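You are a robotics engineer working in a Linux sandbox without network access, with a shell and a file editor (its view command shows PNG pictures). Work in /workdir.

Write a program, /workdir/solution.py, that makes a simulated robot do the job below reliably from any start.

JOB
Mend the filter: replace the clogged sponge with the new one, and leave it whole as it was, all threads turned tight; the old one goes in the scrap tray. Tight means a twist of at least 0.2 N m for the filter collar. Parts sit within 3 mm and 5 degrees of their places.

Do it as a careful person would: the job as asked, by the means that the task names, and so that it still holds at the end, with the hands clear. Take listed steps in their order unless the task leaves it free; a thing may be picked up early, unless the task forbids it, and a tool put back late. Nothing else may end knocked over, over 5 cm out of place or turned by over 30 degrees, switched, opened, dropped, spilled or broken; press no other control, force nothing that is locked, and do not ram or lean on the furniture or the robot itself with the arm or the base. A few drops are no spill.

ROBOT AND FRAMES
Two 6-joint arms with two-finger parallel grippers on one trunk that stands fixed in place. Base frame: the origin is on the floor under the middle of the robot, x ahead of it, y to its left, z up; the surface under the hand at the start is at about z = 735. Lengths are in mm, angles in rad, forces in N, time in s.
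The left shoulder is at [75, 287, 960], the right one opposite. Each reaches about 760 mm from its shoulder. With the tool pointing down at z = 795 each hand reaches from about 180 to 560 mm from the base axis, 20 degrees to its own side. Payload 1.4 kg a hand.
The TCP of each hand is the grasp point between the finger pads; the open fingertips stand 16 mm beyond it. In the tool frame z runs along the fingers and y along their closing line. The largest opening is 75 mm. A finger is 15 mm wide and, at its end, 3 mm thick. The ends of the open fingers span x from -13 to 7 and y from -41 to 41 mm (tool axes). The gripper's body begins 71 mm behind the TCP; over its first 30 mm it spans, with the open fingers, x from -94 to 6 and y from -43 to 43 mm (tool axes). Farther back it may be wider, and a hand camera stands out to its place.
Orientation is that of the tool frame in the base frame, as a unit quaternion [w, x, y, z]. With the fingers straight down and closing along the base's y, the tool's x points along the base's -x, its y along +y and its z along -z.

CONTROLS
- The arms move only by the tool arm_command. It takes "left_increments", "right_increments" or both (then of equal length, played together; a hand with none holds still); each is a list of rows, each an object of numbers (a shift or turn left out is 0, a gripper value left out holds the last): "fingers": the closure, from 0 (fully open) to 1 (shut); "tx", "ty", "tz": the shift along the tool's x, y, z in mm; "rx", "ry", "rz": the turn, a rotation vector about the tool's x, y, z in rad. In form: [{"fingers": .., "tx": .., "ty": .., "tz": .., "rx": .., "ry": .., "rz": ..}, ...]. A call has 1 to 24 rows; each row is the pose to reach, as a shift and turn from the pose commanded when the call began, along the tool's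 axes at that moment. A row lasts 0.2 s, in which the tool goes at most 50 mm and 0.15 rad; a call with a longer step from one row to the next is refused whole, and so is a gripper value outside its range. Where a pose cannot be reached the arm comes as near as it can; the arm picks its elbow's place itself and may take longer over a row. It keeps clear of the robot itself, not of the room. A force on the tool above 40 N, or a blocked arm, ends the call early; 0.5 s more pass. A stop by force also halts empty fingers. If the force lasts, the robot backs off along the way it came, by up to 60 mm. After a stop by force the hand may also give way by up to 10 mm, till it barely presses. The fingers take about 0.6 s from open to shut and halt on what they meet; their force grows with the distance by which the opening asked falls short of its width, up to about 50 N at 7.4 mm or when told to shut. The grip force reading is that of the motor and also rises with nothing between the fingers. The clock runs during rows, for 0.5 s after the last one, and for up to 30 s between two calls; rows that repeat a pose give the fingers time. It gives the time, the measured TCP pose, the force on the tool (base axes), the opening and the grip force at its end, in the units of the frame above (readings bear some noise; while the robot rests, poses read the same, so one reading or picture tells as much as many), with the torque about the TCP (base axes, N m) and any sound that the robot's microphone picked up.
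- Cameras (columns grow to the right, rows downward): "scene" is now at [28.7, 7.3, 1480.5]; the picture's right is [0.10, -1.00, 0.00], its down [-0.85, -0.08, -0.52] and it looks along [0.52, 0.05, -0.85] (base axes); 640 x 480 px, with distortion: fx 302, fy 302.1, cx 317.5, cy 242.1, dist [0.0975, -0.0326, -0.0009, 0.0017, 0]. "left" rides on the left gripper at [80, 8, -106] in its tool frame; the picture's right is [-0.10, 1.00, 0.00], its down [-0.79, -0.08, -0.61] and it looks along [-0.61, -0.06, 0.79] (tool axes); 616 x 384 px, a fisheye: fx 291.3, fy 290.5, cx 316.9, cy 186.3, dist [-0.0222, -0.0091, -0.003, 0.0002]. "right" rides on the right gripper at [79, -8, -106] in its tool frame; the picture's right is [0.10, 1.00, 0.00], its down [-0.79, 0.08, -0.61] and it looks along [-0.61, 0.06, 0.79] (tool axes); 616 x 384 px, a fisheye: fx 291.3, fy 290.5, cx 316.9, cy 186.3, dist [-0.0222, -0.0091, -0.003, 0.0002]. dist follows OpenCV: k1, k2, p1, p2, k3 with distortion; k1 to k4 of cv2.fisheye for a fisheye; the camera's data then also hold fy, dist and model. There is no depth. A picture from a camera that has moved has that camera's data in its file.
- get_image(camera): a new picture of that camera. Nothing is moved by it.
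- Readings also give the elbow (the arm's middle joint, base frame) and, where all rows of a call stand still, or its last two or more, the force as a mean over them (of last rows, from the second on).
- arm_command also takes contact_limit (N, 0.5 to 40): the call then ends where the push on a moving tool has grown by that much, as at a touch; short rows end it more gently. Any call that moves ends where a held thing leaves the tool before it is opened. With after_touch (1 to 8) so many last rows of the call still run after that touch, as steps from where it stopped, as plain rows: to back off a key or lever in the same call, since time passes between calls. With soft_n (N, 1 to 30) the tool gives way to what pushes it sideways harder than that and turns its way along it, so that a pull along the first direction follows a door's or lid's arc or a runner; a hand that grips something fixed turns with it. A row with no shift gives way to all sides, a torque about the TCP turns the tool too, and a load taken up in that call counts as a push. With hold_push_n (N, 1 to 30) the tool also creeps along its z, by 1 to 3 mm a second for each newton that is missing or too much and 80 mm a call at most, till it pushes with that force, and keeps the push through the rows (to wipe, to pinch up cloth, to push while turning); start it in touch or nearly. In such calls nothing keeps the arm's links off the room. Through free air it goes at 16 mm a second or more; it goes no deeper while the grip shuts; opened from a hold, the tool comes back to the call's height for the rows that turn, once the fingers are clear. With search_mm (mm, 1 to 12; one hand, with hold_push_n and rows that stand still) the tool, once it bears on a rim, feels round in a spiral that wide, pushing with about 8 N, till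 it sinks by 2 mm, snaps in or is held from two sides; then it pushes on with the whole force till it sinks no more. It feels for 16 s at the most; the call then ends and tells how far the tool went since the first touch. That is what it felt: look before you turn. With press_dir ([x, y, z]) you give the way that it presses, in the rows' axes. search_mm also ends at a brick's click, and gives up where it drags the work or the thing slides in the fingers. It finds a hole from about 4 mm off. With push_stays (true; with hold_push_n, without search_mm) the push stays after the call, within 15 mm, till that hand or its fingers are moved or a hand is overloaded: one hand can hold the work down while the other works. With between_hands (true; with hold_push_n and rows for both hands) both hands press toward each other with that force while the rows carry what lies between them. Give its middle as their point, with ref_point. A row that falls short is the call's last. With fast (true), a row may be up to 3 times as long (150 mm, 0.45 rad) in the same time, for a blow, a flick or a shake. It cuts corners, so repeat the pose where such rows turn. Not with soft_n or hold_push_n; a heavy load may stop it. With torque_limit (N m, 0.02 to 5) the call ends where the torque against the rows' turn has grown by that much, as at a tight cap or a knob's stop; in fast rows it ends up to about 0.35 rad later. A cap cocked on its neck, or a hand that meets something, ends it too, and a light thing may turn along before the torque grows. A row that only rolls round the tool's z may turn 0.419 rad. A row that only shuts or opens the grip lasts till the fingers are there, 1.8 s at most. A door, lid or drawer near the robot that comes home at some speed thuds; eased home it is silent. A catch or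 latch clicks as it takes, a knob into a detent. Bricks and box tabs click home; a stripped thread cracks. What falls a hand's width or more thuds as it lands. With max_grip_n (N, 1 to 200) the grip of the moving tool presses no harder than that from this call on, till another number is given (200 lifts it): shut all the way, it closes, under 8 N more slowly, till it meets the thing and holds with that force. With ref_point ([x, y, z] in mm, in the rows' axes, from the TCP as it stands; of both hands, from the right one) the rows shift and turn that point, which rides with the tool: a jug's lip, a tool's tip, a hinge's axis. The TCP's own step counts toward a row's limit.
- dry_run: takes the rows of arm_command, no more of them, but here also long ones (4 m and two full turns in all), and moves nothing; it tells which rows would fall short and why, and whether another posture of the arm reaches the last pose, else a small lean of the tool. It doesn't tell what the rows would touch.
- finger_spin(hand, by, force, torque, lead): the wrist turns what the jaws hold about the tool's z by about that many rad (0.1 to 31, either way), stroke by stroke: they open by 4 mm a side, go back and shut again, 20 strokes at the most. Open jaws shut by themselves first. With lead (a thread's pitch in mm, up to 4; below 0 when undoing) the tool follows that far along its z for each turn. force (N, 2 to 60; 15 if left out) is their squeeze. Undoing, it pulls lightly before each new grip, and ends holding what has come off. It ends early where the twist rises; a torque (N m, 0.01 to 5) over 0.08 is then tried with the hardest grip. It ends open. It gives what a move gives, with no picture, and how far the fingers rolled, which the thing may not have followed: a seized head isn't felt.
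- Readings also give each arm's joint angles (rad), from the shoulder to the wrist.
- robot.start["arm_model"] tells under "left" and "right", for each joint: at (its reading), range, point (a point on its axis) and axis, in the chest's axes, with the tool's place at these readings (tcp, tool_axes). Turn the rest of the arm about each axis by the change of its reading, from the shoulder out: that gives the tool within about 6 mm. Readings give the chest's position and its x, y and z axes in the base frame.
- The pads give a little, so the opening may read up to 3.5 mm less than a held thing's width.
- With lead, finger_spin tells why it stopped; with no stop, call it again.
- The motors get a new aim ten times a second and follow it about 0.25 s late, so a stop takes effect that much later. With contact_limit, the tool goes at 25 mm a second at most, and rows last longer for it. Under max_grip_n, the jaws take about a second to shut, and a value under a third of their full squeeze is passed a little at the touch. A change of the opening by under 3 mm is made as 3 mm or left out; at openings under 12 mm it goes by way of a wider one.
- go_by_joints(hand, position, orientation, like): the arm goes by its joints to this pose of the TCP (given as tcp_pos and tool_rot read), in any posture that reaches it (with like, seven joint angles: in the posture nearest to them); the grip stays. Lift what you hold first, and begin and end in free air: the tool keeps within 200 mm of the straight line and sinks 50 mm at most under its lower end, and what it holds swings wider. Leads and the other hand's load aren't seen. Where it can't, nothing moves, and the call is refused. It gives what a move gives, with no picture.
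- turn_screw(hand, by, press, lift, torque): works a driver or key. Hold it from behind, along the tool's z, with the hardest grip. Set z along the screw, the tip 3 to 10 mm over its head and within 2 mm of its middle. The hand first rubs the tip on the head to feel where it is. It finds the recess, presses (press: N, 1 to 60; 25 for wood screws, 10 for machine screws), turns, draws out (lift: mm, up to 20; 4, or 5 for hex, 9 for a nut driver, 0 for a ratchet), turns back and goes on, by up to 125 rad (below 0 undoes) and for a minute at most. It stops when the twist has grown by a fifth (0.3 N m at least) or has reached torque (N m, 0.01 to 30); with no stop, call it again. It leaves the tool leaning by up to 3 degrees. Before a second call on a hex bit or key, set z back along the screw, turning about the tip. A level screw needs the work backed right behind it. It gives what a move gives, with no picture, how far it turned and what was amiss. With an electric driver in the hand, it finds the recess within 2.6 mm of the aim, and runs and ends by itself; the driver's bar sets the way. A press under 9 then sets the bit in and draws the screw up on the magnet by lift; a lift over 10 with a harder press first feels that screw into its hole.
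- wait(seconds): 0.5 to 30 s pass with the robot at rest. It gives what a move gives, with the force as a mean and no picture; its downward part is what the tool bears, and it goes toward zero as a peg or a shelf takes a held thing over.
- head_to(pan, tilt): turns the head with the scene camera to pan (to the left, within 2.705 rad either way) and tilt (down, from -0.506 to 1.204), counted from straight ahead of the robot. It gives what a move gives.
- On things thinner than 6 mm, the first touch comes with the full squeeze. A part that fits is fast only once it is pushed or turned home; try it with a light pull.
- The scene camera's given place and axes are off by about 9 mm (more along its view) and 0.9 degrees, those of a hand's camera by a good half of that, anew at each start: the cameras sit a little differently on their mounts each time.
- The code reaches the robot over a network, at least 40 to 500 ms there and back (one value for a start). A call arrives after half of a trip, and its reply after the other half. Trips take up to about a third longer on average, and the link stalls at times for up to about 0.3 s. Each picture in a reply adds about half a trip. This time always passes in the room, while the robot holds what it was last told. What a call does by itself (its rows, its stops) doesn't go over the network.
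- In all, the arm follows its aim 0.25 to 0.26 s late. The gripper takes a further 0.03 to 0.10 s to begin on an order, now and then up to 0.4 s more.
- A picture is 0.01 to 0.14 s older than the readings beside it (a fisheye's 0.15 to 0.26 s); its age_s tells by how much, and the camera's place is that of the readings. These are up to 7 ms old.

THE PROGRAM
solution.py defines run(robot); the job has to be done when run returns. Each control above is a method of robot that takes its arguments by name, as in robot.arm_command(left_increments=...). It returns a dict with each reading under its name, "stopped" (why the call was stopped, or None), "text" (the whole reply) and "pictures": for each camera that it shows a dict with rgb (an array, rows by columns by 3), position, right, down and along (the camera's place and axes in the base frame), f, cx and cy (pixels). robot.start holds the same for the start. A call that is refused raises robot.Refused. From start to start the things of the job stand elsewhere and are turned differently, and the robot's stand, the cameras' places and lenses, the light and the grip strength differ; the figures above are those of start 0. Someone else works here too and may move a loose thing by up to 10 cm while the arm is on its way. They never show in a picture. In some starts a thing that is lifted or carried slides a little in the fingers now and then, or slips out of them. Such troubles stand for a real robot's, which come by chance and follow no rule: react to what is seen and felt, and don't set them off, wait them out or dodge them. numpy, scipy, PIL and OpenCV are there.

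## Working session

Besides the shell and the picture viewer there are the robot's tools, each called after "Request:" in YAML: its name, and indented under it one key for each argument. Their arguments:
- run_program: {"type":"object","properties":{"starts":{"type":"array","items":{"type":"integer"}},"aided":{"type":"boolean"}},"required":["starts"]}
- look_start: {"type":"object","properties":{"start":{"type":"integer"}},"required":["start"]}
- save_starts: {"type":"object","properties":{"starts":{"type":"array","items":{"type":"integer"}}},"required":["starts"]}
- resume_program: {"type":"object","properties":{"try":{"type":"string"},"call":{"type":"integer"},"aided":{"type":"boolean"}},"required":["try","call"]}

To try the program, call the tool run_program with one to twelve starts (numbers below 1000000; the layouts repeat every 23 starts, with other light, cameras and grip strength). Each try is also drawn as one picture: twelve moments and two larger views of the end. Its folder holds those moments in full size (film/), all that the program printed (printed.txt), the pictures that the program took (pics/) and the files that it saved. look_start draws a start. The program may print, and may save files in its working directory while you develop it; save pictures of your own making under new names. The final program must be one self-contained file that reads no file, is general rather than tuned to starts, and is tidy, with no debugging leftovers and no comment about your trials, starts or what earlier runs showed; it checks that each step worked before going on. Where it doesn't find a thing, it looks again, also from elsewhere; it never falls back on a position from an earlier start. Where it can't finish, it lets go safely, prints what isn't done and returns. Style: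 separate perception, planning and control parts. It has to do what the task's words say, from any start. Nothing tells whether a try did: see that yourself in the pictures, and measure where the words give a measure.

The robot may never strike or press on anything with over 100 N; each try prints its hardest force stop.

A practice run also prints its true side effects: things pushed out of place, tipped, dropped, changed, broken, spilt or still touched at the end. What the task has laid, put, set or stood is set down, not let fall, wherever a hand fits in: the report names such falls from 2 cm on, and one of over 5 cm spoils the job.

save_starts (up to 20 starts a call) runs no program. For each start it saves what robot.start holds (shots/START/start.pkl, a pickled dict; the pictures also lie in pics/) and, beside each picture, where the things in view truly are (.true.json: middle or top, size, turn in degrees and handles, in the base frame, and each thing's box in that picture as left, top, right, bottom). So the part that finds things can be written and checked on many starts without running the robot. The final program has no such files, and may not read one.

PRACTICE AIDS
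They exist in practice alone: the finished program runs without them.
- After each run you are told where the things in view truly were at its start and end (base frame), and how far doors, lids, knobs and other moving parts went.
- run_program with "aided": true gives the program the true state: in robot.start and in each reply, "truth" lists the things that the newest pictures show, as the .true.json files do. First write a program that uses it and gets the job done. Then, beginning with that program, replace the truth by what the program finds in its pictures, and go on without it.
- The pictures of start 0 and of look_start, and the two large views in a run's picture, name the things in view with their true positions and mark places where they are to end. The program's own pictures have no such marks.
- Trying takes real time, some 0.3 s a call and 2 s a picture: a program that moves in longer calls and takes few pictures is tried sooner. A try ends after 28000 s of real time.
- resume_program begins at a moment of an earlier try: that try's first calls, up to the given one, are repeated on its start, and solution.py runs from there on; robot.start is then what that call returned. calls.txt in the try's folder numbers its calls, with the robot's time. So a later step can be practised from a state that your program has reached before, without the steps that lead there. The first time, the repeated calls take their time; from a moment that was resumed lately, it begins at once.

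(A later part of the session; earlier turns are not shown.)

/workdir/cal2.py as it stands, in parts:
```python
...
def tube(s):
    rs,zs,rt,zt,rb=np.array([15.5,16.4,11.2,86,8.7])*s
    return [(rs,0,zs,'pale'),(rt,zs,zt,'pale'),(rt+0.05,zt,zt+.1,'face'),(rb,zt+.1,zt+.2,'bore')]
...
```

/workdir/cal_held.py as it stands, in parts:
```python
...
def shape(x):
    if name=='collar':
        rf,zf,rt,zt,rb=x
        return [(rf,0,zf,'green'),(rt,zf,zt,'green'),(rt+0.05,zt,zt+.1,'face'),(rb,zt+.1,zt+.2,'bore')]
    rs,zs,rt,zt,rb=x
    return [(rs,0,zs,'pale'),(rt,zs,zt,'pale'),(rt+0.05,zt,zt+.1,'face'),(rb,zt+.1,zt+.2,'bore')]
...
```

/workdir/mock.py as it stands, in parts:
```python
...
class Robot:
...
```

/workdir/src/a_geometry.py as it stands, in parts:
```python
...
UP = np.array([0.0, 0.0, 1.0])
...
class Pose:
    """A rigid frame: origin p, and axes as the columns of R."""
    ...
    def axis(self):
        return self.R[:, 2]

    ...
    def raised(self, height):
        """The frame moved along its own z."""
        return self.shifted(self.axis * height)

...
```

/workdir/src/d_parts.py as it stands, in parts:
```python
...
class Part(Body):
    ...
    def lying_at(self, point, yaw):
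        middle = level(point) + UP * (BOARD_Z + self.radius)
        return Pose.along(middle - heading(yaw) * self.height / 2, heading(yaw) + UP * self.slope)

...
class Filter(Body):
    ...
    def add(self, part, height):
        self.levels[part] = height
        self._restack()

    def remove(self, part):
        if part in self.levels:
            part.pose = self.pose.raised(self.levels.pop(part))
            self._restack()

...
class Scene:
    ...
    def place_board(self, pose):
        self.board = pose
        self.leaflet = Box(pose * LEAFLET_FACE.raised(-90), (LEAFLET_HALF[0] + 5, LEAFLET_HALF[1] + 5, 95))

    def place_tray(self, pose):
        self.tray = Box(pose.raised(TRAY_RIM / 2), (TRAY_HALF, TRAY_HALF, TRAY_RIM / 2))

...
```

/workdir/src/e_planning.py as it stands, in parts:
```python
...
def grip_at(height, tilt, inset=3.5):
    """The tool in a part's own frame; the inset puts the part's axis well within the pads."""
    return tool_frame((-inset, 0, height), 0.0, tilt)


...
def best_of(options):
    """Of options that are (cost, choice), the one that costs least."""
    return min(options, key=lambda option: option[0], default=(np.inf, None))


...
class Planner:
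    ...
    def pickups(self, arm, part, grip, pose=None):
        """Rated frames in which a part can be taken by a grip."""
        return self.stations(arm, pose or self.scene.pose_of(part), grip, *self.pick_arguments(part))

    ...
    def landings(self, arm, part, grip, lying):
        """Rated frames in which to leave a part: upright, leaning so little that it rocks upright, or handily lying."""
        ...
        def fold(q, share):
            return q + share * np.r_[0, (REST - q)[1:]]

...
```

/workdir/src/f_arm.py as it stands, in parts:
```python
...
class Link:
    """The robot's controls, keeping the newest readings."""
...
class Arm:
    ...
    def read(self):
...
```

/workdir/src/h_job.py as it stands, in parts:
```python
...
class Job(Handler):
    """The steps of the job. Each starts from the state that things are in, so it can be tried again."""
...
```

```bash
cd /workdir && cat src/h_job.py
```

```text
# =============================================================================
# Control: the job
# =============================================================================

ATTEMPTS = 10
HOLD_PUSH = 17.0  # N with which the foot is held down
TURN_PUSH = 18.0  # N with which the collar is pressed, so that the foot doesn't turn along
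TIGHT = 0.33  # N m, as read with the wrist's own friction
STROKE_OPENING = 60.0
THREAD_TOP = 99.0  # the collar's height where its thread begins
THREAD_TURN = 3 * 2 * np.pi  # rad from the collar's seat to the top of its thread


class Job(Handler):
    """The steps of the job. Each starts from the state that things are in, so it can be tried again."""

    def __init__(self, link):
        super().__init__(link)
        self.home = None  # where the filter is kept while it is worked on
        self.failed_holds = []

    def run(self):
        steps = (("find the filter", self.find_filter),
                 ("take the lift tube off", self.remove_tube),
                 ("unscrew the collar", self.remove_collar),
                 ("put the clogged sponge in the scrap tray", self.scrap_old_sponge),
                 ("put the new sponge on", self.fit_new_sponge),
                 ("screw the collar on tight", self.fit_collar),
                 ("push the lift tube home", self.fit_tube))
        for number, (_, step) in enumerate(steps):
            trouble = self.attempt(step)
            if trouble:
                print(f"Gave up because {trouble}. Not done: " + "; ".join(name for name, _ in steps[number:]) + ".")
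                break
        self.attempt(self.free_hands)
        self.attempt(self.withdraw)

    def attempt(self, step):
        """Try a step till it works. Returns the last trouble if it never does."""
        trouble = None
        for arm in self.arms:
            arm.refused.clear()
        for _ in range(ATTEMPTS):
            try:
                if trouble:
                    self.recover()
                return step()
            except Trouble as error:
                trouble = error
        return trouble

    def recover(self):
        """Get the hands out of whatever they were doing, the upper one first, and find what has gone missing."""
        scene = self.scene
        busy = sorted((arm for arm in self.arms if not arm.resting), key=lambda arm: -arm.tool.p[2])
        for arm in busy:
            arm.relax()
        for arm in busy if scene.board else ():
            self.extricate(arm)
            if arm is not busy[-1]:
                self.rest(arm)
        for thing in (scene.filter, *scene.parts) if scene.board else ():
            if thing.pose is None and thing not in scene.filter.levels:
                self.retrieve(thing)

    def extricate(self, arm):
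        """Let go of anything that isn't being carried, and raise the hand higher than the filter."""
        part = arm.load
        if part and not self.still_holds(arm):
            self.unload(arm)
            part.pose = None
        if not arm.load and 5 < arm.opening < STROKE_OPENING:
            arm.set_fingers(min(FULL_OPENING, arm.opening + 20))
        lowest = arm.load_pose.p[2] if arm.load else arm.tool.p[2] - TIP_REACH
        rise = min(BOARD_Z + self.scene.filter.height + 15 - lowest, 100.0)
        if rise > 0:
            arm.retreat(UP * rise, 10.0)

    def retrieve(self, thing):
        """Find a thing that has gone missing. A part may be on the post."""
        scene = self.scene
        if thing is not scene.filter:
            view = self.inspect(self.nearest_arm(scene.filter.middle, scene.filter), scene.filter)
            height = find_level(view, scene, thing, thing.seat - 2, POST_TOP + 2)
            if height is not None:
                return scene.filter.add(thing, height)
        self.search(thing)

    def free_hands(self):
        for arm in self.arms:
            if arm.load:
                self.park(arm)

    def withdraw(self):
        for arm in self.arms if self.scene.board else ():
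            self.rest(arm)

    def ready_filter(self):
        """Bring the filter nearer if it stands too far off to be worked on."""
        foot = self.scene.filter
        if self.planner.overreach(foot.pose.p) <= 0:
            return
        self.free_hands()
        self.inspect(self.planner.removal()[0], foot)
        arm, grip, frame, way = self.planner.removal()
        height, width = foot.handle
        self.make_way(arm)
        self.reach_for(arm, foot, frame, grip, width + 30)
        self.clasp(arm, foot, width)
        down = arm.tool
        for offset, pace in ((UP * 16, 5.0), (UP * 16 + way, 7.0), (way - UP * 2, 3.0)):
            arm.move(down.shifted(offset), pace)
        arm.relax()
        arm.set_fingers(width + 30)
        foot.pose = foot.pose.shifted(level(arm.tool.p - down.p))
        arm.retreat(UP * (foot.height - height + TIP_REACH + 22))
        self.resight(arm, foot, 24.0, touched=True)

    # --- taking the filter apart ---

    def find_filter(self):
        self.fold()
        self.survey()
        if self.scene.filter.pose is None:
            self.search(self.scene.filter)

    def remove_tube(self):
        tube = self.scene.tube
        if tube in self.scene.filter.levels:
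            self.pull_tube()
        if self.carrier(tube):
            self.park(self.carrier(tube))

    def pull_tube(self):
        """One hand presses the foot down while the other tugs harder and harder."""
        scene, planner, tube = self.scene, self.planner, self.scene.tube
        nearest = self.nearest_arm(scene.filter.middle, scene.filter)
        self.inspect(nearest, scene.filter)
        self.ready_filter()
        self.inspect(planner.other(nearest), scene.filter)
        holder, hold, frame, grip = planner.tug(self.failed_holds)
        puller = planner.other(holder)
        self.failed_holds.append((holder, hold))
        self.make_way(holder)
        pressing = self.press_foot(holder, hold)
        frame = self.reach_for(puller, tube, frame.laid_on(scene.pose_of(tube)), grip, 45.0, pinned=True)
        self.clasp(puller, tube)
        gripped = puller.tool
        loose = self.tug(holder, pressing, puller)
        puller.relax()
        if loose:
            self.hold(puller, tube, puller.tool * gripped.inverse() * frame)
        holder.relax()
        holder.retreat(UP * (35 if loose else 12) + 0.6 * level(holder.tool.p - scene.filter.pose.p))
        if not loose:
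            puller.move(gripped.shifted(-UP * 2), 3.0)
            raise Trouble("the lift tube doesn't come off")
        self.clear_post(puller)

    def tug(self, holder, pressing, puller):
        """Pull in ever harder pulses, as long as the foot is held down. Returns whether the tube came off."""
        gripping, start = puller.q, puller.tool.p[2]
        self.link.sounds = ""
        with suppress(Stopped):
            for peak in (24, 30, 36, 42, 48):
                pulls = np.minimum([14, 25, 36, 48, 48, 48, 36, 25, 14], peak)
                pushes = np.maximum(0.8 * np.r_[pulls[1:], 14], HOLD_PUSH)
                self.link.play({puller: [gripping + puller.straining(UP * pull, gripping) for pull in pulls],
                                holder: [pressing + holder.straining(-UP * push, pressing) for push in pushes]})
                if "pop" in self.link.sounds or not self.presses_foot(holder):
                    break
                if puller.tool.p[2] - start > 20:
                    return True
        return "pop" in self.link.sounds

    def presses_foot(self, arm):
        tip = self.scene.filter.pose.local(arm.tool.apply((0, 0, TIP_REACH)))
        return -5 < tip[2] - FOOT[0][2] < 7 and abs(norm(tip[:2]) - HOLD_RADIUS) < 9.5

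    def press_foot(self, arm, hold):
        """Press the foot's disc down with the shut fingertips. Returns the joint angles at the touch."""
        foot = self.scene.filter
        away = unit(level(hold.apply((0, 0, TIP_REACH))))

        def over(out, up):
            return hold.shifted(foot.pose.p + away * out + UP * up)

        arm.set_fingers(0.0)
        for widest, up, reach in ((60, 100, 30.0), (20, 50, 20.0)):
            was = foot.pose
            outs = [(self.planner.rate(arm, over(out, up), 0.0)[0] - out / 40, out) for out in range(0, widest + 1, 10)]
            self.travel_to(arm, over(cheapest(outs, "the foot is out of reach"), up))
            self.resight(arm, foot, reach)
            if foot.pose.gap(was)[0] > 20:
                raise Trouble("the filter was moved")
        arm.settle(over(2, 20), 1.5)
        self.sight(arm, foot)
        arm.settle(over(0, 2), 1.5, 3.0)
        touch = arm.q
        arm.play([touch + arm.straining(-UP * push, touch) for push in HOLD_PUSH * np.array([0.3, 0.6, 0.9, 1, 1])])
        if not self.presses_foot(arm):
            raise Trouble("the fingertips missed the foot")
        return touch

    def collar_frame(self, yaw):
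        return Pose.upright(self.scene.pose_of(self.scene.collar).p, yaw)

    def sweep(self, arm, grip, start, end, pace, place=None):
        """Joint angles that swing the hand about the collar's axis, which glides to a place meanwhile."""
        here = (arm.tool * grip.inverse()).p
        shares = np.linspace(0, 1, int(abs(end - start) / pace) + 2)
        way = 0 * here if place is None else place - here
        return arm.trace(Pose.upright(here + share * way, start + share * (end - start)) * grip for share in shares)

    def grip_collar(self, arm, grip, yaw):
        """Grip the collar low on its rim, yet clear of the sponge."""
        collar = self.scene.collar
        lower = np.clip(self.scene.filter.levels[collar] - collar.seat - 2.5, 0, 2.5)
        for _ in range(3):
            arm.settle(self.collar_frame(yaw).raised(-lower) * grip, 1.8, 4.0)
            self.clasp(arm, collar)
            if arm.opening < 46:
                return
            arm.set_fingers(STROKE_OPENING)
            lower -= 1.5

    def stroke(self, arm, grip, start, end, push, limit=np.inf):
        """Turn the gripped collar, pressing so that the foot keeps its hold on the board.

        With a limit (N m), the twist is read on the way, and the stroke ends once it has twice been over it.
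        Returns whether that happened.
        """
        here = (arm.tool * grip.inverse()).p
        back = level(self.home - here)
        path = self.sweep(arm, grip, start, end, 0.11, here + back * min(1.0, 8 / (norm(back) + 1e-9)))
        rows, over = (len(path) if np.isinf(limit) else 8), 0
        for first in range(0, len(path) - 2, rows):
            arm.bear(path[first:first + rows + 1], -UP * push)
            over += arm.torque[2] > limit
            if over == 2:
                break
        arm.relax()
        return over == 2

    def swing_back(self, arm, grip, start, end):
        """Let the collar go and swing round it for the next stroke. Returns the collar's height."""
        scene = self.scene
        arm.set_fingers(STROKE_OPENING)
        here = (arm.tool * grip.inverse()).p
        scene.filter.pose = Pose(level(here) + UP * scene.filter.pose.p[2])
        arm.move(arm.tool.shifted(UP * 14))
        arm.follow(self.sweep(arm, grip, start, end, 0.125)[1:])
        return self.measure(arm, scene.collar)

    def come_to_collar(self, clockwise):
        """Bring a hand over the collar. Returns the arm, its grip and the yaws at which strokes start and end."""
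        scene = self.scene
        self.ready_filter()
        arm = self.planner.strokes(self.arms)[0]
        self.inspect(arm, scene.filter)
        _, grip, low, high = self.planner.strokes([arm])
        start, end = (high, low) if clockwise else (low, high)
        self.travel_to(arm, (self.collar_frame(start) * grip).shifted(UP * 45), STROKE_OPENING)
        self.resight(arm, scene.filter, 24.0)
        arm.move((self.collar_frame(start) * grip).shifted(UP * 14), 12.0)
        self.measure(arm, scene.collar)
        self.home = scene.filter.pose.p
        return arm, grip, start, end

    def remove_collar(self):
        collar = self.scene.collar
        if collar in self.scene.filter.levels:
            self.unscrew_collar()
        if self.carrier(collar):
            self.park(self.carrier(collar))

    def unscrew_collar(self):
        scene, collar = self.scene, self.scene.collar
        arm, grip, start, end = self.come_to_collar(clockwise=False)
        height, turned = scene.filter.levels[collar], 0.0
        for _ in range(14):
            self.grip_collar(arm, grip, start)
            self.stroke(arm, grip, start, end, TURN_PUSH if height < collar.seat + 1.2 else 6.0)
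            turned += end - start
            if turned > 1.07 * THREAD_TURN and height > collar.seat + 6 and not self.lifts_foot(arm, collar, grip):
                self.hold(arm, collar, arm.tool * grip.inverse())
                return self.clear_post(arm)
            height = self.swing_back(arm, grip, end, start)
        raise Trouble("the collar doesn't come loose")

    def lifts_foot(self, arm, part, grip):
        """Lift a gripped part a little, and see whether the foot comes along. If so, set it down again."""
        foot, down = self.scene.filter, arm.tool
        foot.pose = Pose(level((down * grip.inverse()).p) + UP * foot.pose.p[2])
        arm.move(down.shifted(UP * 13), 4.0)
        rest, held = foot.without(part), Body(part.shape, arm.tool * grip.inverse())
        guesses = [rest.pose, rest.pose.raised(10)]
        body = find_body(self.view(arm), rest.shape, guesses, plane_grid(6, 6, 3.0), [held], 5.0)
        if body and body.pose.p[2] - foot.pose.p[2] < 0.5 * (arm.tool.p[2] - down.p[2]):
            return False
        arm.move(down.shifted(-UP * 2), 3.0)
        return arm.tool.p[2] - down.p[2] < 5

    def scrap_old_sponge(self):
        scene, sponge = self.scene, self.scene.old_sponge
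        if not scene.in_tray(sponge):
            if not self.carrier(sponge):
                self.ready_filter()
                self.inspect_tray(self.nearest_arm(scene.tray.pose.p, scene.tray) if scene.tray else None)
            arm, frame = self.fetch(sponge, SPONGE_TILTS)
            self.set_down(arm, frame, 45.0)
            self.resight(arm, sponge, 24.0, touched=True)
        arm = self.nearest_arm(sponge.middle, scene.tray)
        if not self.sight_tray(self.inspect(arm, sponge), 30.0):
            self.inspect_tray(arm)
        if not scene.in_tray(sponge):
            raise Trouble("the clogged sponge isn't in the scrap tray")

    # --- putting it together ---

    def thread_on(self, arm, frame, rim, goal):
        """Lower the carried part over the post, past the height of a rim that it may catch on, towards a goal.

        From then on the part counts as the filter's. Returns the grip by which the hand still has it.
        """
        foot = self.scene.filter

        def at(height, aside=0.0):
            return frame.laid_on(foot.pose.raised(height)).shifted(aside) * arm.grip

        self.make_way(arm)
        for _ in range(3):
            was = foot.pose
            self.travel_to(arm, at(POST_TOP + 30))
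            self.check_load(arm, self.resight(arm, foot, 24.0))
            if foot.pose.gap(was)[0] < 15:
                break
        for _ in range(3):
            arm.settle(at(POST_TOP + (11 if arm.load.soft else 5)), 0.8)
            self.check_load(arm, self.resight(arm, foot, 6.0, touched=True))
            if norm(level(arm.load_pose.p - foot.pose.p)) < 1.0:
                break
        for radius in (0.0, 2.5, 4.0):
            if radius:
                spiral = [radius * np.sin(np.pi * t) ** 0.5 * heading(14 * t) for t in np.linspace(0, 1, 19)]
                arm.follow(arm.trace(at(rim - 7, aside) for aside in spiral))
            else:
                arm.move(at(max(rim - 10, goal)), 2.5)
            self.check_load(arm)
            if self.load_height(arm) < rim - 3.5:
                break
        else:
            raise Trouble(f"the {arm.load.name} catches on the post")
        if goal < rim - 10:
            arm.move(at(goal), 4.0)
            self.check_load(arm)
        part, grip = arm.load, arm.grip
        foot.add(part, max(self.load_height(arm), part.seat))
        self.unload(arm)
        return grip

    def load_height(self, arm):
        return float(self.scene.filter.pose.local(arm.load_pose.p)[2])

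    def measure(self, arm, part):
        """Look at the filter and note a part's height on it. The part is left out of the filter's own fit."""
        scene = self.scene
        scene.filter.remove(part)
        try:
            view = self.resight(arm, scene.filter, 15.0, touched=True)
        finally:
            part.pose = None
        height = find_level(view, scene, part, part.seat - 3, POST_TOP + 4)
        if height is None:
            raise Trouble(f"the {part.name} doesn't show on the post")
        scene.filter.add(part, max(height, part.seat))
        return height

    def fit_new_sponge(self):
        scene, sponge = self.scene, self.scene.new_sponge
        if scene.filter.levels.get(sponge, np.inf) > sponge.seat + 5:
            self.ready_filter()
            arm, frame = self.fetch(sponge, SPONGE_TILTS)
            self.thread_on(arm, frame, NECK_TOP, sponge.seat - 5)
            arm.relax()
            arm.set_fingers(FULL_OPENING)
            arm.retreat(UP * 75)
            if self.measure(arm, sponge) > sponge.seat + 5:
                raise Trouble("the new sponge doesn't go down the post")
        scene.filter.add(sponge, sponge.seat)

    def fit_collar(self):
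        scene, collar = self.scene, self.scene.collar
        if collar in scene.filter.levels:
            arm, grip, start, end = self.come_to_collar(clockwise=True)
        else:
            self.ready_filter()
            arm, frame = self.fetch(collar, COLLAR_TILTS)
            end, start = cheapest(self.planner.sweeps(arm, arm.grip), "no hand can turn the collar")
            grip = self.thread_on(arm, frame, NECK_TOP, THREAD_TOP - 4)
            self.home = scene.filter.pose.p
            self.stroke(arm, grip, start, end, 5.0)
            self.swing_back(arm, grip, end, start)
            grip = grip_at(collar.grip_height, np.arcsin(grip.axis[0]))
        self.screw_down(arm, grip, start, end)
        arm.retreat(UP * 30)

    def screw_down(self, arm, grip, start, end):
        """Turn the collar down till it is on its seat and resists with more than the twist that is asked."""
        collar, seated = self.scene.collar, 0
        for _ in range(12):
            self.grip_collar(arm, grip, start)
            resists = self.stroke(arm, grip, start, end, TURN_PUSH + 2 * seated, TIGHT)
            height = self.swing_back(arm, grip, end, start)
            if resists and height < collar.seat + 3.5:
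                return self.scene.filter.add(collar, collar.seat)
            seated = min(seated + (height < collar.seat + 1.5), 3)
        raise Trouble("the collar doesn't come tight")

    def fit_tube(self):
        scene, tube = self.scene, self.scene.tube
        self.ready_filter()
        self.link.sounds = ""
        if tube in scene.filter.levels:
            options = [(cost, (arm, frame, grip))
                       for arm in self.arms for cost, frame, grip, _ in self.planner.pulls(arm)]
            arm, frame, grip = cheapest(options, "no hand can get at the lift tube")
            self.inspect(arm, scene.filter)
            self.grasp(arm, tube, frame, grip)
        else:
            arm, frame = self.fetch(tube, TUBE_TILTS)
            grip = self.thread_on(arm, frame, POST_TOP, POST_TOP - 10)
        if not (self.push_home(arm) or self.lifts_foot(arm, tube, grip)):
            self.hold(arm, tube, arm.tool * grip.inverse())
            raise Trouble("the lift tube doesn't hold")
        scene.filter.add(tube, tube.seat)
        arm.relax()
        arm.set_fingers(tube.clear_width)
        arm.retreat(UP * 55)
        if self.measure(arm, tube) > tube.seat + 3.5:
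            raise Trouble("the lift tube isn't home")

    def push_home(self, arm):
        """Push the gripped tube down harder and harder. Returns whether it was heard to snap in."""
        tube = self.scene.tube
        seated = arm.tool.shifted(UP * (tube.seat - self.scene.filter.levels[tube]))
        nearly = arm.trace([seated.shifted(UP * 3)])
        try:
            for push in (8, 14, 20, 26, 32, 38, 44):
                arm.bear(nearly * 3, -UP * push)
                if "snap" in self.link.sounds:
                    break
        except Stopped:
            arm.move(seated.shifted(-UP * 3), 4.0)
        arm.relax()
        return "snap" in self.link.sounds


def run(robot):
    Job(Link(robot)).run()
```

```bash
cd /workdir && cat mock.py | head -150; cat t_flip.py
```

```text
"""Offline logic test: ideal arms, perception replaced by truth."""
import glob,os,sys,pickle,json,time
s=int(sys.argv[1]); opts=sys.argv[2:]
os.environ['DBGFILE']=f'/workdir/tmp/mock{s}.txt'
for f in sorted(glob.glob('/workdir/src/[a-y]_*.py')): exec(compile(open(f).read(),f,'exec'))
st=pickle.load(open(f'/workdir/shots/{s}/start.pkl','rb')); T={}
for c in ['scene','left','right']:
    for t in json.load(open(f'/workdir/shots/{s}/pics/000_{c}.true.json'))['things']: T[t['name']]=t
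t=T['airlift scrap']; Rb=turn(UP*np.radians(t['yaw']+90)); W=Scene()
W.place_board(Pose(np.r_[t['top'][:2],744]-Rb@(-50,180,0),Rb)); W.place_tray(W.board*Pose((-50,180,0)))
W.filter.pose=Pose(np.r_[T['filter foot']['centre'][:2],744])
W.new_sponge.pose=Pose(np.r_[T['new sponge']['centre'][:2] if 'new sponge' in T else (169,-448),744])
rng=np.random.default_rng(s+len(opts))
def twin(shape):
    if shape[0][3]=='dark': return W.filter
    return next(p for p in W.parts if p.shape[0][3]==shape[0][3])
def truepose(b): return b.pose if b is W.filter else W.pose_of(b)
class View:
    def __init__(self,p,pose=None,gripper=None,floor=None): self.pose=pose or Pose(p['position']); self.gripper=gripper
def find_board(v): return W.board
def find_tray(v,sc,pts): return W.tray.pose.raised(-11),1.0
def calibrate_mount(n,s): return n,1.0
def seen(shape):
    b=Body(shape,truepose(twin(shape))); b.quality=b.match=0.8; b.seen_height=10; return b
def find_body(v,shape,poses,shifts,others,*a,**k):
    b=seen(shape); return b if norm(b.middle-poses[0].apply(UP*b.height/2))<np.abs(shifts).max()*1.3+8 else None
def find_anywhere(v,sc,thing): return None if twin(thing.shape) in W.filter.levels else seen(thing.shape)
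def find_level(v,sc,part,lo,hi):
    h=W.filter.levels.get(twin(part.shape)); return h if h is not None and lo-2<h<hi+2 else None
def find_held(v,part,pose,w):
    if not any(h and h[0] is twin(part.shape) for h in R.held.values()): return None
    b=seen(part.shape)
    if part.reversible and np.dot(b.pose.axis,pose.axis)<0: b.pose=Pose.along(b.pose.apply(UP*b.height),-b.pose.axis)
    return b
def fills_fingers(v,part): return False
def _mfit(self,*a,**k):
    b=seen(self.shape); self.pose,self.quality=b.pose,0.8; return self
Body.fit=_mfit
DEAD_BAND=DEAD_BAND*0.05
PLAN=[0]; _st=Arm.straining
PUSH={}
def straining(self,f,q):
    if not PLAN[0]: PUSH[self.name]=f[2]
    return _st(self,f,q)*(1 if PLAN[0] else 0)
Arm.straining=straining
_tug=Planner.tug
def tug(self,*a):
    PLAN[0]=1
    try: return _tug(self,*a)
    finally: PLAN[0]=0
Planner.tug=tug
class Robot:
    class Refused(Exception): pass
    def __init__(self):
        self.start=st; chest=Pose(st["chest position"], np.array(st["chest axes"]).T); self.t=0; self.tz=0; self.worst=(99,None); self.drops=[o[5:] for o in opts if o.startswith('drop:')]
        self.K={h:Kinematics(st['arm_model'][h],chest) for h in ('left','right')}; self.q={h:K.home.copy() for h,K in self.K.items()}
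        self.w={h:75.0 for h in self.K}; self.held={h:None for h in self.K}; self.minq3=9; self.cmd={h:K.forward(self.q[h]) for h,K in self.K.items()}
    def reply(self,text='',stopped=None):
        o={'time':self.t,'text':text,'stopped':stopped,'pictures':{}}
        for h,K in self.K.items():
            t=K.forward(self.q[h]); x,y,z,w=Rotation.from_matrix(t.R).as_quat(); q=np.zeros(7); q[K.used]=self.q[h]
            o.update({h+'_tcp_pos':t.p,h+'_tool_rot':[w,x,y,z],h+'_joint angles':q,h+'_grip_width':self.w[h],h+'_wrist_force':[0,0,0],h+'_ft_torque':[0,0,self.tz],h+'_grasp_force':0})
        return o
    def get_image(self,camera): self.t+=0.3; return {**self.reply(),'pictures':{camera:st['pictures'][camera]}}
    def wait(self,seconds): self.t+=seconds; return self.reply()
    def head_to(self,**k): return self.reply()
    def arm_command(self,**k):
        text=''; stopped=None; self.tz=0; both='left_increments' in k and 'right_increments' in k
        for h,K in self.K.items():
            rows=k.get(h+'_increments')
            if not rows: continue
            assert len(rows)<=24
            o=self.cmd[h]; last=o; lastp=K.forward(self.q[h]); o2='left' if h=='right' else 'right'
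            for i,r in enumerate(rows):
                p=o*Pose([r['tx'],r['ty'],r['tz']],turn([r['rx'],r['ry'],r['rz']])); d,a=last.gap(p); assert d<=50 and a<=0.15,(d,a)
                last=self.cmd[h]=p
                held=self.held[h]
                if held and held[0] not in W.filter.levels and held[0] is not W.filter:
                    pp=p*held[1]; part=held[0]; on=norm(level(pp.p-W.filter.pose.p))<5
                    floor=744+((99 if part is W.collar else 112 if part is W.tube else 40) if on else 4 if W.tray.distance(pp.p[None]*(1,1,0)+UP*750)[0]<0 else 0)
                    if pp.axis[2]>0.9 and pp.p[2]<floor:
                        p=p.shifted(UP*(floor-pp.p[2]))
                        if on and part is W.collar: W.filter.add(part,floor-744)
                q,miss=K.inverse(p,self.q[h]); q=np.clip(q,*K.limits.T); miss=K.forward(q).gap(p)[0]
                self.q[h]=q; self.minq3=min(self.minq3,q[2])
                if held and not both and (held[0] is W.filter or W.filter.levels.get(held[0],200)<{W.tube:109,W.collar:98}.get(held[0],0)):
                    fp=(p*held[1]).p-UP*W.filter.levels.get(held[0],0); W.filter.pose=Pose(level(fp)+UP*(fp[2] if fp[2]>750 else 744))
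                if held and held[0] is not W.filter:
                    part=held[0]
                    if part is W.collar and part in W.filter.levels:
                        lv=W.filter.levels[part]; dy=rotvec(p.R@lastp.R.T)[2]
                        if lv>=99 and (p*held[1]).p[2]>744+103: W.filter.remove(part)
                        else: W.filter.add(part,float(np.clip(lv+dy*3/6.283,90,99)))
                        if lv<=90 and dy<-0.01: self.tz=0.4
                    elif part in W.filter.levels and part is not W.tube and (p*held[1]).p[2]>744+45: W.filter.remove(part)
                    if part not in W.filter.levels: part.pose=p*held[1]
                    if part not in W.filter.levels and self.drops and self.drops[0] in part.name and norm(level(part.pose.p-W.filter.pose.p))>100 and part.pose.p[2]>790:
                        self.drops.pop(0); part.pose=part.resting_poses(part.pose.p)[-1 if part is W.collar else rng.integers(1,9)]; self.held[h]=None; self.w[h]=0.; stopped='the held thing left the tool'; break
                lastp=p
                sp=K.spheres(q,self.w[h]); near=[b for b in [W.filter]+list(W.parts) if truepose(b) is not None and b.shape and Body(b.shape,truepose(b)).distance(p.p[None])[0]<14]
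                for name,g in [(getattr(b,'name',type(b).__name__+str(b.half) if isinstance(b,Box) else ''),(b.distance(sp[:,:3])-sp[:,3]).min()) for b in W.solids(*near,*([held[0]] if held else []))]+[('arm',sphere_gaps(sp,self.K[o2].spheres(self.q[o2],self.w[o2])).min())]:
                    if g<self.worst[0] and self.t>1: self.worst=(round(g),name,h,len(LOG))
                self.own=min(getattr(self,'own',(99,)),(round(K.own_room(q,self.w[h])),len(LOG)))
                if miss>2: text+=f'approached as far as the arm can: row {i+1} (miss {miss:.0f} q {q})'; break
            self.t+=0.2*len(rows)/(2 if both else 1)+0.7
            f=rows[-1].get('fingers'); t=K.forward(self.q[h])
            if f is not None and not stopped:
                w=75*(1-f)
                if (w<1 or (k.get('max_grip_n',200)<20)) and not self.held[h]:
                    for b in W.parts[::-1]:
                        pp=W.pose_of(b); l=pp.local(t.p)
                        if norm(l[:2])<9 and -6<l[2]<b.height+9 and self.w[h]>b.grip_width: w=b.grip_width; self.held[h]=(b,t.inverse()*pp); break
                    l=W.filter.pose.local(t.p)
                    if not self.held[h] and norm(l[:2])<9 and 100<l[2]<120: self.held[h]=(W.filter,t.inverse()*W.filter.pose); W.filter.grip_width=21.
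                    if self.held[h]: w=self.held[h][0].grip_width
                elif self.held[h] and w<=self.w[h]: w=self.w[h]
                elif self.held[h] and w>self.w[h]:
                    b=self.held[h][0]; self.held[h]=None
                    if b not in W.filter.levels and b is not W.filter:
                        if norm(level(b.pose.p-W.filter.pose.p))<5: W.filter.add(b,b.seat)
                        elif b.pose.axis[2]>0.5: b.pose=Pose(level(b.pose.p)+UP*744)
                        elif b.pose.axis[2]<-0.5 and b.reversible: b.pose=Pose(level(b.middle)+UP*744)
                self.w[h]=w
            if self.held[h] and self.held[h][0] is W.tube and (both if W.tube in W.filter.levels else PUSH.get(h,0)<-19):
                self.q[h]=K.inverse(t.shifted(UP*(45 if both else 852-W.tube.pose.p[2])),self.q[h])[0]; text+='heard: pop' if both else 'heard: snap'
                if both: W.filter.remove(W.tube); W.tube.pose=K.forward(self.q[h])*self.held[h][1]
                else: W.filter.add(W.tube,108.); self.cmd[h]=self.cmd[h]
        PUSH.clear()
        if stopped: self.cmd={h:K.forward(self.q[h]) for h,K in self.K.items()}
        return self.reply(text,stopped)
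exec(open('/workdir/harness.py').read()); SAVE[0]=False
os.chdir('/workdir/tmp'); t0=time.time(); R=Robot(); run(R)
txt=open(os.environ['DBGFILE']).read()
print(s,'sim %.0fs cpu %.0fs'%(R.t,time.time()-t0),'calls',len(LOG),'troubles',txt.count('recover()'),'worst',R.worst,'own',R.own,'q3 %.2f'%R.minq3,{p.name:h for p,h in W.filter.levels.items()},'tray',W.tray.pose.local(W.old_sponge.pose.p)[:2] if W.old_sponge.pose else None)
from v1 import *
FL=turn((0,np.pi,0))
UNDER=[(22.3,-0.1,0,"face"),(12.9,-0.2,-0.1,"bore")]
def both(view,pose,others,det):
    out=[]
    for p in (Pose(pose.p),Pose(pose.p+UP*15.5,FL)):
        b=find_body(view,COLLAR,[p],plane_grid(9,9,3.),others,detail=det)
        out.append(b)
    return out
ims=[]; rows={0:[],1:[]}
for run in ['030_start189']+[d.split('/')[1] for d in sorted(glob.glob('runs/02[78]*')+glob.glob('runs/030*')) if '189' not in d]:
    L,V=loadvis(run)
    for v in V:
        if v['name']!='find_body' or v['tool'] is None: continue
        a,k=pickle.loads(v['args']); b=pickle.loads(v['out'])
        if a[0][0][3]!='green' or b is None or not b.pose.standing: continue
        flipped=int(run=='030_start189' and v['i']>205)
        view=mkview(run,L,v); r=[norm(view.pose.p-b.pose.p)]
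        for det in (COLLAR_DETAIL,COLLAR_DETAIL+UNDER):
            bs=both(view,b.pose,a[3],det); r+=[x.quality if x else 0 for x in bs]
        rows[flipped].append(r)
        if flipped: print(v['i'],np.array(r)); ims.append(draw(view,[bs[1] or b],size=250))
        elif run=='030_start189' and len(ims)<4: ims.append(draw(view,[bs[0] or b],size=250))
A=np.array(rows[0])
for lo,hi in ((0,190),(190,280),(280,999)):
    m=(A[:,0]>lo)&(A[:,0]<hi); print(lo,m.sum(),'up',np.percentile(A[m,3],[0,5,50]),'flip-up',np.percentile(A[m,4]-A[m,3],[50,90,98,100]))
mont(ims,cols=4)
```

```bash
cd /workdir && cat build.py x_drop.py harness.py; cat t_wide.py
```

```text
"""build.py final | dev [extra.py ...] [@run:step]"""
import glob,sys,pickle,zlib,base64
src=''.join(open(f).read() for f in sorted(glob.glob('/workdir/src/[a-y]_*.py')))
mode=sys.argv[1] if len(sys.argv)>1 else 'dev'
if mode!='final':
    src+='\n\n'+open('/workdir/harness.py').read()
    for extra in sys.argv[2:]:
        if extra[0]=='@':
            run,step=extra[1:].split(':'); n,blob=pickle.load(open(f'/workdir/runs/{run}/snaps.pkl','rb'))[step]
            src+=f'\nSNAP=({step!r},{n},{base64.b64encode(zlib.compress(blob))!r})\n'; print('resume',run,'call',n)
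        else: src+='\n'+open(extra).read()
open('/workdir/solution.py','w').write(src)
print(mode,len(src.split('\n')),'lines')
# ---- dev only: let carried parts fall now and then ----
DROPS=[0]; RNG=[None]
def travel(self,arm,goal,opening=None):
    path=self.planner.route(arm, goal, max(arm.opening, opening or 0.0))[1]
    if RNG[0] is None: RNG[0]=np.random.default_rng(int(abs(self.link.robot.start['left_tcp_pos'][0]*1000+self.link.robot.start['right_tcp_pos'][1]*77)))
    if arm.load and DROPS[0]<3 and len(path)>3 and RNG[0].random()<(0.2 if arm.load is self.scene.old_sponge else 0.45):
        DROPS[0]+=1; n=RNG[0].integers(1,len(path)+1); arm.follow(path[:n]); w=arm.opening
        say('DROP',arm.load.name,arm.load_pose.p,'filter',self.scene.filter.pose.p)
        with suppress(Stopped): arm.set_fingers(min(75,w+16))
        self.link.call('wait',seconds=1.0)
        with suppress(Stopped): arm.set_fingers(w if arm.load.soft else 0.0)
        raise Stopped('the held thing left the tool')
    arm.follow(path, opening)
    arm.lead = np.clip(arm.lead, -DEAD_BAND, DEAD_BAND)
Handler.travel=travel
# ---- dev harness ----
import pickle,sys,time,traceback,os,types,base64,zlib,copy
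np.set_printoptions(precision=1,suppress=True,linewidth=220)
_m=types.ModuleType('sol'); sys.modules['sol']=_m
for _k,_v in list(globals().items()):
    if isinstance(_v,type) and _v.__module__==Pose.__module__ and _v is not Pose: _v.__module__='sol'; setattr(_m,_k,_v)
Pose.__module__='sol'; _m.Pose=Pose
DBG=open(os.environ.get('DBGFILE','dbg.txt'),'w'); LOG=[]; DEPTH=[0]; JOB=[None]; SAVE=[True]; VIS=[]; RESUME=[None]; SNAPS={}; LAST={}
def now(): return JOB[0].link.readings['time'] if JOB[0] else 0
def say(*a): print(f'[{len(LOG)-1} {now():.0f}s]'+' '*DEPTH[0],*a,file=DBG,flush=True)
_call=Link.call
def call(self,control,**k):
    o=_call(self,control,**k)
    for c,p in o.get('pictures',{}).items():
        if SAVE[0] and control=='get_image':
            cv2.imwrite(f'im_{len(LOG):03d}.jpg',np.asarray(p['rgb'])[...,::-1],[cv2.IMWRITE_JPEG_QUALITY,95,cv2.IMWRITE_JPEG_SAMPLING_FACTOR,cv2.IMWRITE_JPEG_SAMPLING_FACTOR_444])
            LAST['pic']=len(LOG)
    LOG.append((control,k,{**o,'pictures':{c:{a:b for a,b in p.items() if a!='rgb'} for c,p in o.get('pictures',{}).items()}}))
    extra=[l for l in o['text'].split('\n') if l and not l.startswith(('left_','right_','time','chest','head pan','taken','left joints','right joints','stops so'))]
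    if extra: say('TEXT',extra)
    return o
Link.call=call
def tr(names=('filter foot','lift tube','filter collar','clogged sponge','new sponge')):
    return ' '.join(f"{t['name'].split()[t['name'][0] in 'fls']}{[int(x) for x in t['centre']]}y{t['yaw']:.0f}t{t['tilt']}".replace(' ','') for t in JOB[0].link.readings.get('truth',[]) if t['name'] in names)
TN={'filter':'filter foot','lift tube':'lift tube','collar':'filter collar','clogged sponge':'clogged sponge','new sponge':'new sponge'}
def fmt(x):
    if isinstance(x,Pose): return f'{x.p}/{np.degrees(x.axis[:2])}'
    if isinstance(x,(Arm,Part,Filter)): return x.name
    if isinstance(x,Body): return f'Body({fmt(x.pose)} m{x.match:.2f} q{x.quality:.2f})'
    if isinstance(x,float): return f'{x:.2f}'
    if isinstance(x,(tuple,)): return '('+', '.join(map(fmt,x))+')'
    if isinstance(x,(View,Box,Scene,list)) or callable(x): return type(x).__name__
    return str(x)
def state(a):
    r=a.link.readings
    return f"{a.name[0]} {a.tool.p} F{np.array(r[a.name+'_wrist_force'])} T{(100*a.torque).round().astype(int)} w{a.opening} g{r[a.name+'_grasp_force']}"
def traced(cls,name,before=True,after=None):
    if not hasattr(cls,name): return
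    f=getattr(cls,name)
    def g(self,*a,**k):
        head=name+'('+', '.join(map(fmt,a))+')'
        if before: say(head); DEPTH[0]+=1
        try: out=f(self,*a,**k)
        except Trouble as e:
            if not getattr(e,'said',0): say('TROUBLE in',name,':',e); e.said=1
            raise
        finally:
            if before: DEPTH[0]-=1
        if after: say('=',name if before else head,after(self,out,*a,**k))
        return out
    g.__name__=name
    setattr(cls,name,g)
def recorded(name,after=None):
    f=globals()[name]
    def g(view,*a,**k):
        if SAVE[0]: args=pickle.dumps((a,k))
        LAST['fit']=None; out=f(view,*a,**k)
        if SAVE[0]: VIS.append(dict(i=LAST['pic'],name=name,pose=view.pose,tool=view.gripper and view.gripper.pose,args=args,out=pickle.dumps(out),last=pickle.dumps(LAST['fit']),truth=JOB[0].link.readings.get('truth')))
        if after: after(out,view,*a,**k)
        return out
    globals()[name]=g
_fit=Body.fit
def fit(self,*a,**k):
    _fit(self,*a,**k); LAST['fit']=self; return self
Body.fit=fit
recorded('find_body',lambda b,*a,**k:LAST.update(body=b or LAST['fit']))
def _lv(h,view,scene,part,*a):
    b=LAST['fit']; say('level',part.name,fmt(h),b and f'm{b.match:.2f} q{b.quality:.2f} {scene.filter.pose.local(b.pose.p)}',tr((TN[part.name],'filter foot')))
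recorded('find_level',_lv)
recorded('find_tray',lambda o,*a:say('tray',fmt(o[0]),'%.2f'%o[1],tr(('scrap tray',))))
def _hd(b,view,part,pose,opening):
    f=JOB[0].scene.filter.pose; T={t['name']:np.array(t['centre']) for t in JOB[0].link.readings.get('truth',[]) if 'centre' in t}
    rel=f'rel{pose.apply(UP*part.height/2)-f.p} true{T[TN[part.name]]-T["filter foot"]+(0,0,61)}' if TN[part.name] in T and 'filter foot' in T else ''
    say('held',part.name,'w',opening,b and f'q{b.quality:.2f} {fmt(pose.inverse()*b.pose)}',rel,tr((TN[part.name],)))
recorded('find_held',_hd)
def after_sight(self,out,arm,thing,*a,**k):
    return f"{'ok' if out else 'MISSED'} {fmt(LAST['body'])} -> {thing.pose.p} sh{arm.shift[:2]} {tr((TN[thing.name],))}"
for n in 'find_filter remove_tube remove_collar scrap_old_sponge fit_new_sponge fit_collar fit_tube check_work withdraw recover retrieve search inspect inspect_tray rearrange take park pull_tube screw_down free_hands'.split(): traced(Job,n)
traced(Job,'sight',False,after_sight)
traced(Job,'spot',False,lambda s,o,v,t:f'{o} {fmt(LAST.get("body"))} -> {fmt(t.pose)}')
for n in 'press_foot set_down thread_on lifts_foot'.split(): traced(Job,n,True,lambda s,o,a,*r,**k:f'{fmt(o) if isinstance(o,(float,bool)) else ""} {state(a)} {tr()}')
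traced(Job,'load_height',False,lambda s,o,a:'%.1f '%o+state(a)+' '+tr(('filter foot',TN[a.load.name])))
traced(Job,'clasp',False,lambda s,o,a,*r,**k:state(a))
traced(Arm,'bear',False,lambda s,o,*r,**k:state(s)+' '+tr(('filter foot','filter collar','lift tube')))
traced(Arm,'settle',False,lambda s,o,p,*r,**k:'err %s %.3f'%(s.tool.p-p.p,s.tool.gap(p)[1]))
for n in ('tug','strokes','transfer','rearrangement','removal'): traced(Planner,n,False,lambda s,o,*r,**k:fmt(o))
_play=Link.play
def play(self,plans,*a,**k):
    _play(self,plans,*a,**k)
    if len(plans)>1: say('two',*[state(arm) for arm in plans],tr(('filter foot','lift tube')))
Link.play=play
_attempt=Job.attempt
def attempt(self,step):
    if RESUME[0]:
        if step.__name__!=RESUME[0]: return None
        RESUME[0]=None
    if SAVE[0]:
        link=self.link; keep=link.robot,link.readings,[a.finger_shots for a in self.arms]
        link.robot=None; link.readings={k:v for k,v in link.readings.items() if k!='pictures'}
        for a in self.arms: a.finger_shots=[None]*3
        SNAPS[step.__name__]=(len(LOG)-1,pickle.dumps(self)); link.robot,link.readings=keep[:2]
        for a,f in zip(self.arms,keep[2]): a.finger_shots=f
    return _attempt(self,step)
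Job.attempt=attempt
SNAP=None
def run(robot):
    LOG.append(('start',{},robot.start))
    try:
        if SNAP:
            RESUME[0],n,blob=SNAP; JOB[0]=pickle.loads(zlib.decompress(base64.b64decode(blob))); JOB[0].link.robot=robot; LOG.extend([LOG[0]]*n)
        else: JOB[0]=Job(Link(robot))
        JOB[0].run()
        if 'truth' in robot.start: JOB[0].link.picture('scene'); say('END',tr())
    except BaseException:
        say(traceback.format_exc()); raise
    finally:
        if SAVE[0]: pickle.dump(LOG,open('log.pkl','wb')); pickle.dump(VIS,open('vis.pkl','wb')); pickle.dump(SNAPS,open('snaps.pkl','wb'))
_route=Planner.route
def route(self,arm,goal,opening):
    o=_route(self,arm,goal,opening)
    if o[0]>2: say('route',arm.name,'short %.1f'%o[0],'rest' if goal is REST else '')
    return o
Planner.route=route
from v1 import *
from multiprocessing import Pool
def one(run):
    L,V=loadvis(run); out=[]; sc=Scene()
    for v in V:
        if v['name']!='find_body' or v['tool'] is None: continue
        a,k=pickle.loads(v['args']); b=pickle.loads(v['out'])
        if a[0][0][3]=='dark' or b is None or len(a[1])>1 or not b.pose.standing or np.abs(a[2]).max()<60: continue
        th=next(p for p in sc.parts if p.shape[0][3]==a[0][0][3]); th.pose=a[1][0]
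        c=find_body(mkview(run,L,v),th.shape,[th.pose,*th.resting_poses(th.middle)],a[2],a[3],detail=th.detail)
        out.append((th.name,b.quality,c is not None and c.pose.standing,run,v['i'],c and c.quality))
    return out
if __name__=='__main__':
    runs=[d.split('/')[1] for d in sorted(glob.glob('runs/02[6-8]*')+glob.glob('runs/030*')) if glob.glob(d+'/vis.pkl') and glob.glob(d+'/im_005.jpg')]
    with Pool(2) as p: R=sum(p.map(one,runs),[])
    for n in sorted({r[0] for r in R}):
        A=np.array([r[1:3] for r in R if r[0]==n],float); print(n,len(A),np.percentile(A[:,0],[0,5,50]),'unsure',(A[:,0]<SURE_FIT).sum(),'not standing',(A[:,1]==0).sum())
    for r in R:
        if not r[2]: print(r)
```

```bash
cd /workdir && cat > tmp/t_lie.py <<'E'
import sys
sys.argv=['mock.py','2']
src=open('/workdir/mock.py').read().split("os.chdir('/workdir/tmp')")[0]
exec(src)
R=Robot(); job=Job(Link(R)); JOB[0]=job; job.fold(); sc=job.scene
sc.place_board(W.board); sc.place_tray(W.tray.pose.raised(-11)); sc.filter.pose=W.filter.pose
for p in (sc.tube,sc.collar,sc.old_sponge): sc.filter.remove(p)
sc.filter.add(sc.new_sponge,40.); sc.old_sponge.pose=Pose(W.tray.pose.p*(1,1,0)+UP*748); sc.tube.pose=None
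c=sc.collar; pl=job.planner
print('filter',sc.filter.pose.p,'tray',sc.tray.pose.p)
for yaw in np.arange(0,6.28,np.pi/4):
    c.pose=c.lying_at(np.array([407.,-222,0]),yaw)
    t0=time.time(); best={}
    for arm,h,tilt in itertools.product(pl.arms,(0.55*c.height,0.78*c.height),np.outer((-1,1),np.arange(0.7,2.4,0.15)).ravel()):
        grip=grip_at(h,tilt,np.sign(tilt)*max(18-c.shape[-1][0],0))
        cost,fr=best_of(pl.pickups(arm,c,grip))
        if np.isfinite(cost):
            for e,l in pl.landings(arm,c,grip,True):
                k='lying' if l.lying and abs(l.axis[2])<0.4 else 'up'
                if cost+e+1.5*abs(tilt)<best.get(k,(np.inf,))[0]: best[k]=(round(cost+e+1.5*abs(tilt),1),round(cost,1),arm.name,round(tilt,2),round(l.axis[2],2))
    print('%.0f'%np.degrees(yaw),best,'%.0fs'%(time.time()-t0))
E
timeout 550 ./py tmp/t_lie.py 2>&1 | tail -12
```

```text
filter [335. -82. 744.] tray [470. 136. 755.]
0 {'up': (np.float64(6.5), 0.8, 'right', np.float64(1.45), np.float64(0.77)), 'lying': (np.float64(22.1), 0.7, 'right', np.float64(1.45), np.float64(-0.19))} 11s
45 {'up': (np.float64(6.5), 0.8, 'right', np.float64(1.45), np.float64(0.77)), 'lying': (np.float64(22.1), 0.7, 'right', np.float64(1.45), np.float64(-0.19))} 11s
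90 {'up': (np.float64(11.0), 6.4, 'left', np.float64(-1.0), np.float64(0.77)), 'lying': (np.float64(21.9), 0.5, 'right', np.float64(-1.45), np.float64(-0.19))} 22s
135 {'up': (np.float64(23.3), 16.8, 'right', np.float64(1.45), np.float64(0.77)), 'lying': (np.float64(22.3), 0.7, 'right', np.float64(-1.6), np.float64(-0.19))} 14s
180 {'up': (np.float64(6.1), 2.0, 'right', np.float64(-1.0), np.float64(0.77)), 'lying': (np.float64(21.1), 0.4, 'right', np.float64(-1.15), np.float64(-0.19))} 12s
225 {'up': (np.float64(6.1), 2.0, 'right', np.float64(-1.0), np.float64(0.77)), 'lying': (np.float64(21.1), 0.4, 'right', np.float64(-1.15), np.float64(-0.19))} 13s
270 {'up': (np.float64(6.1), 2.0, 'right', np.float64(-1.0), np.float64(0.77)), 'lying': (np.float64(21.1), 0.4, 'right', np.float64(-1.15), np.float64(-0.19))} 23s
315 {'lying': (np.float64(22.1), 0.7, 'right', np.float64(1.45), np.float64(-0.19)), 'up': (np.float64(6.5), 0.8, 'right', np.float64(1.45), np.float64(0.77))} 16s
```

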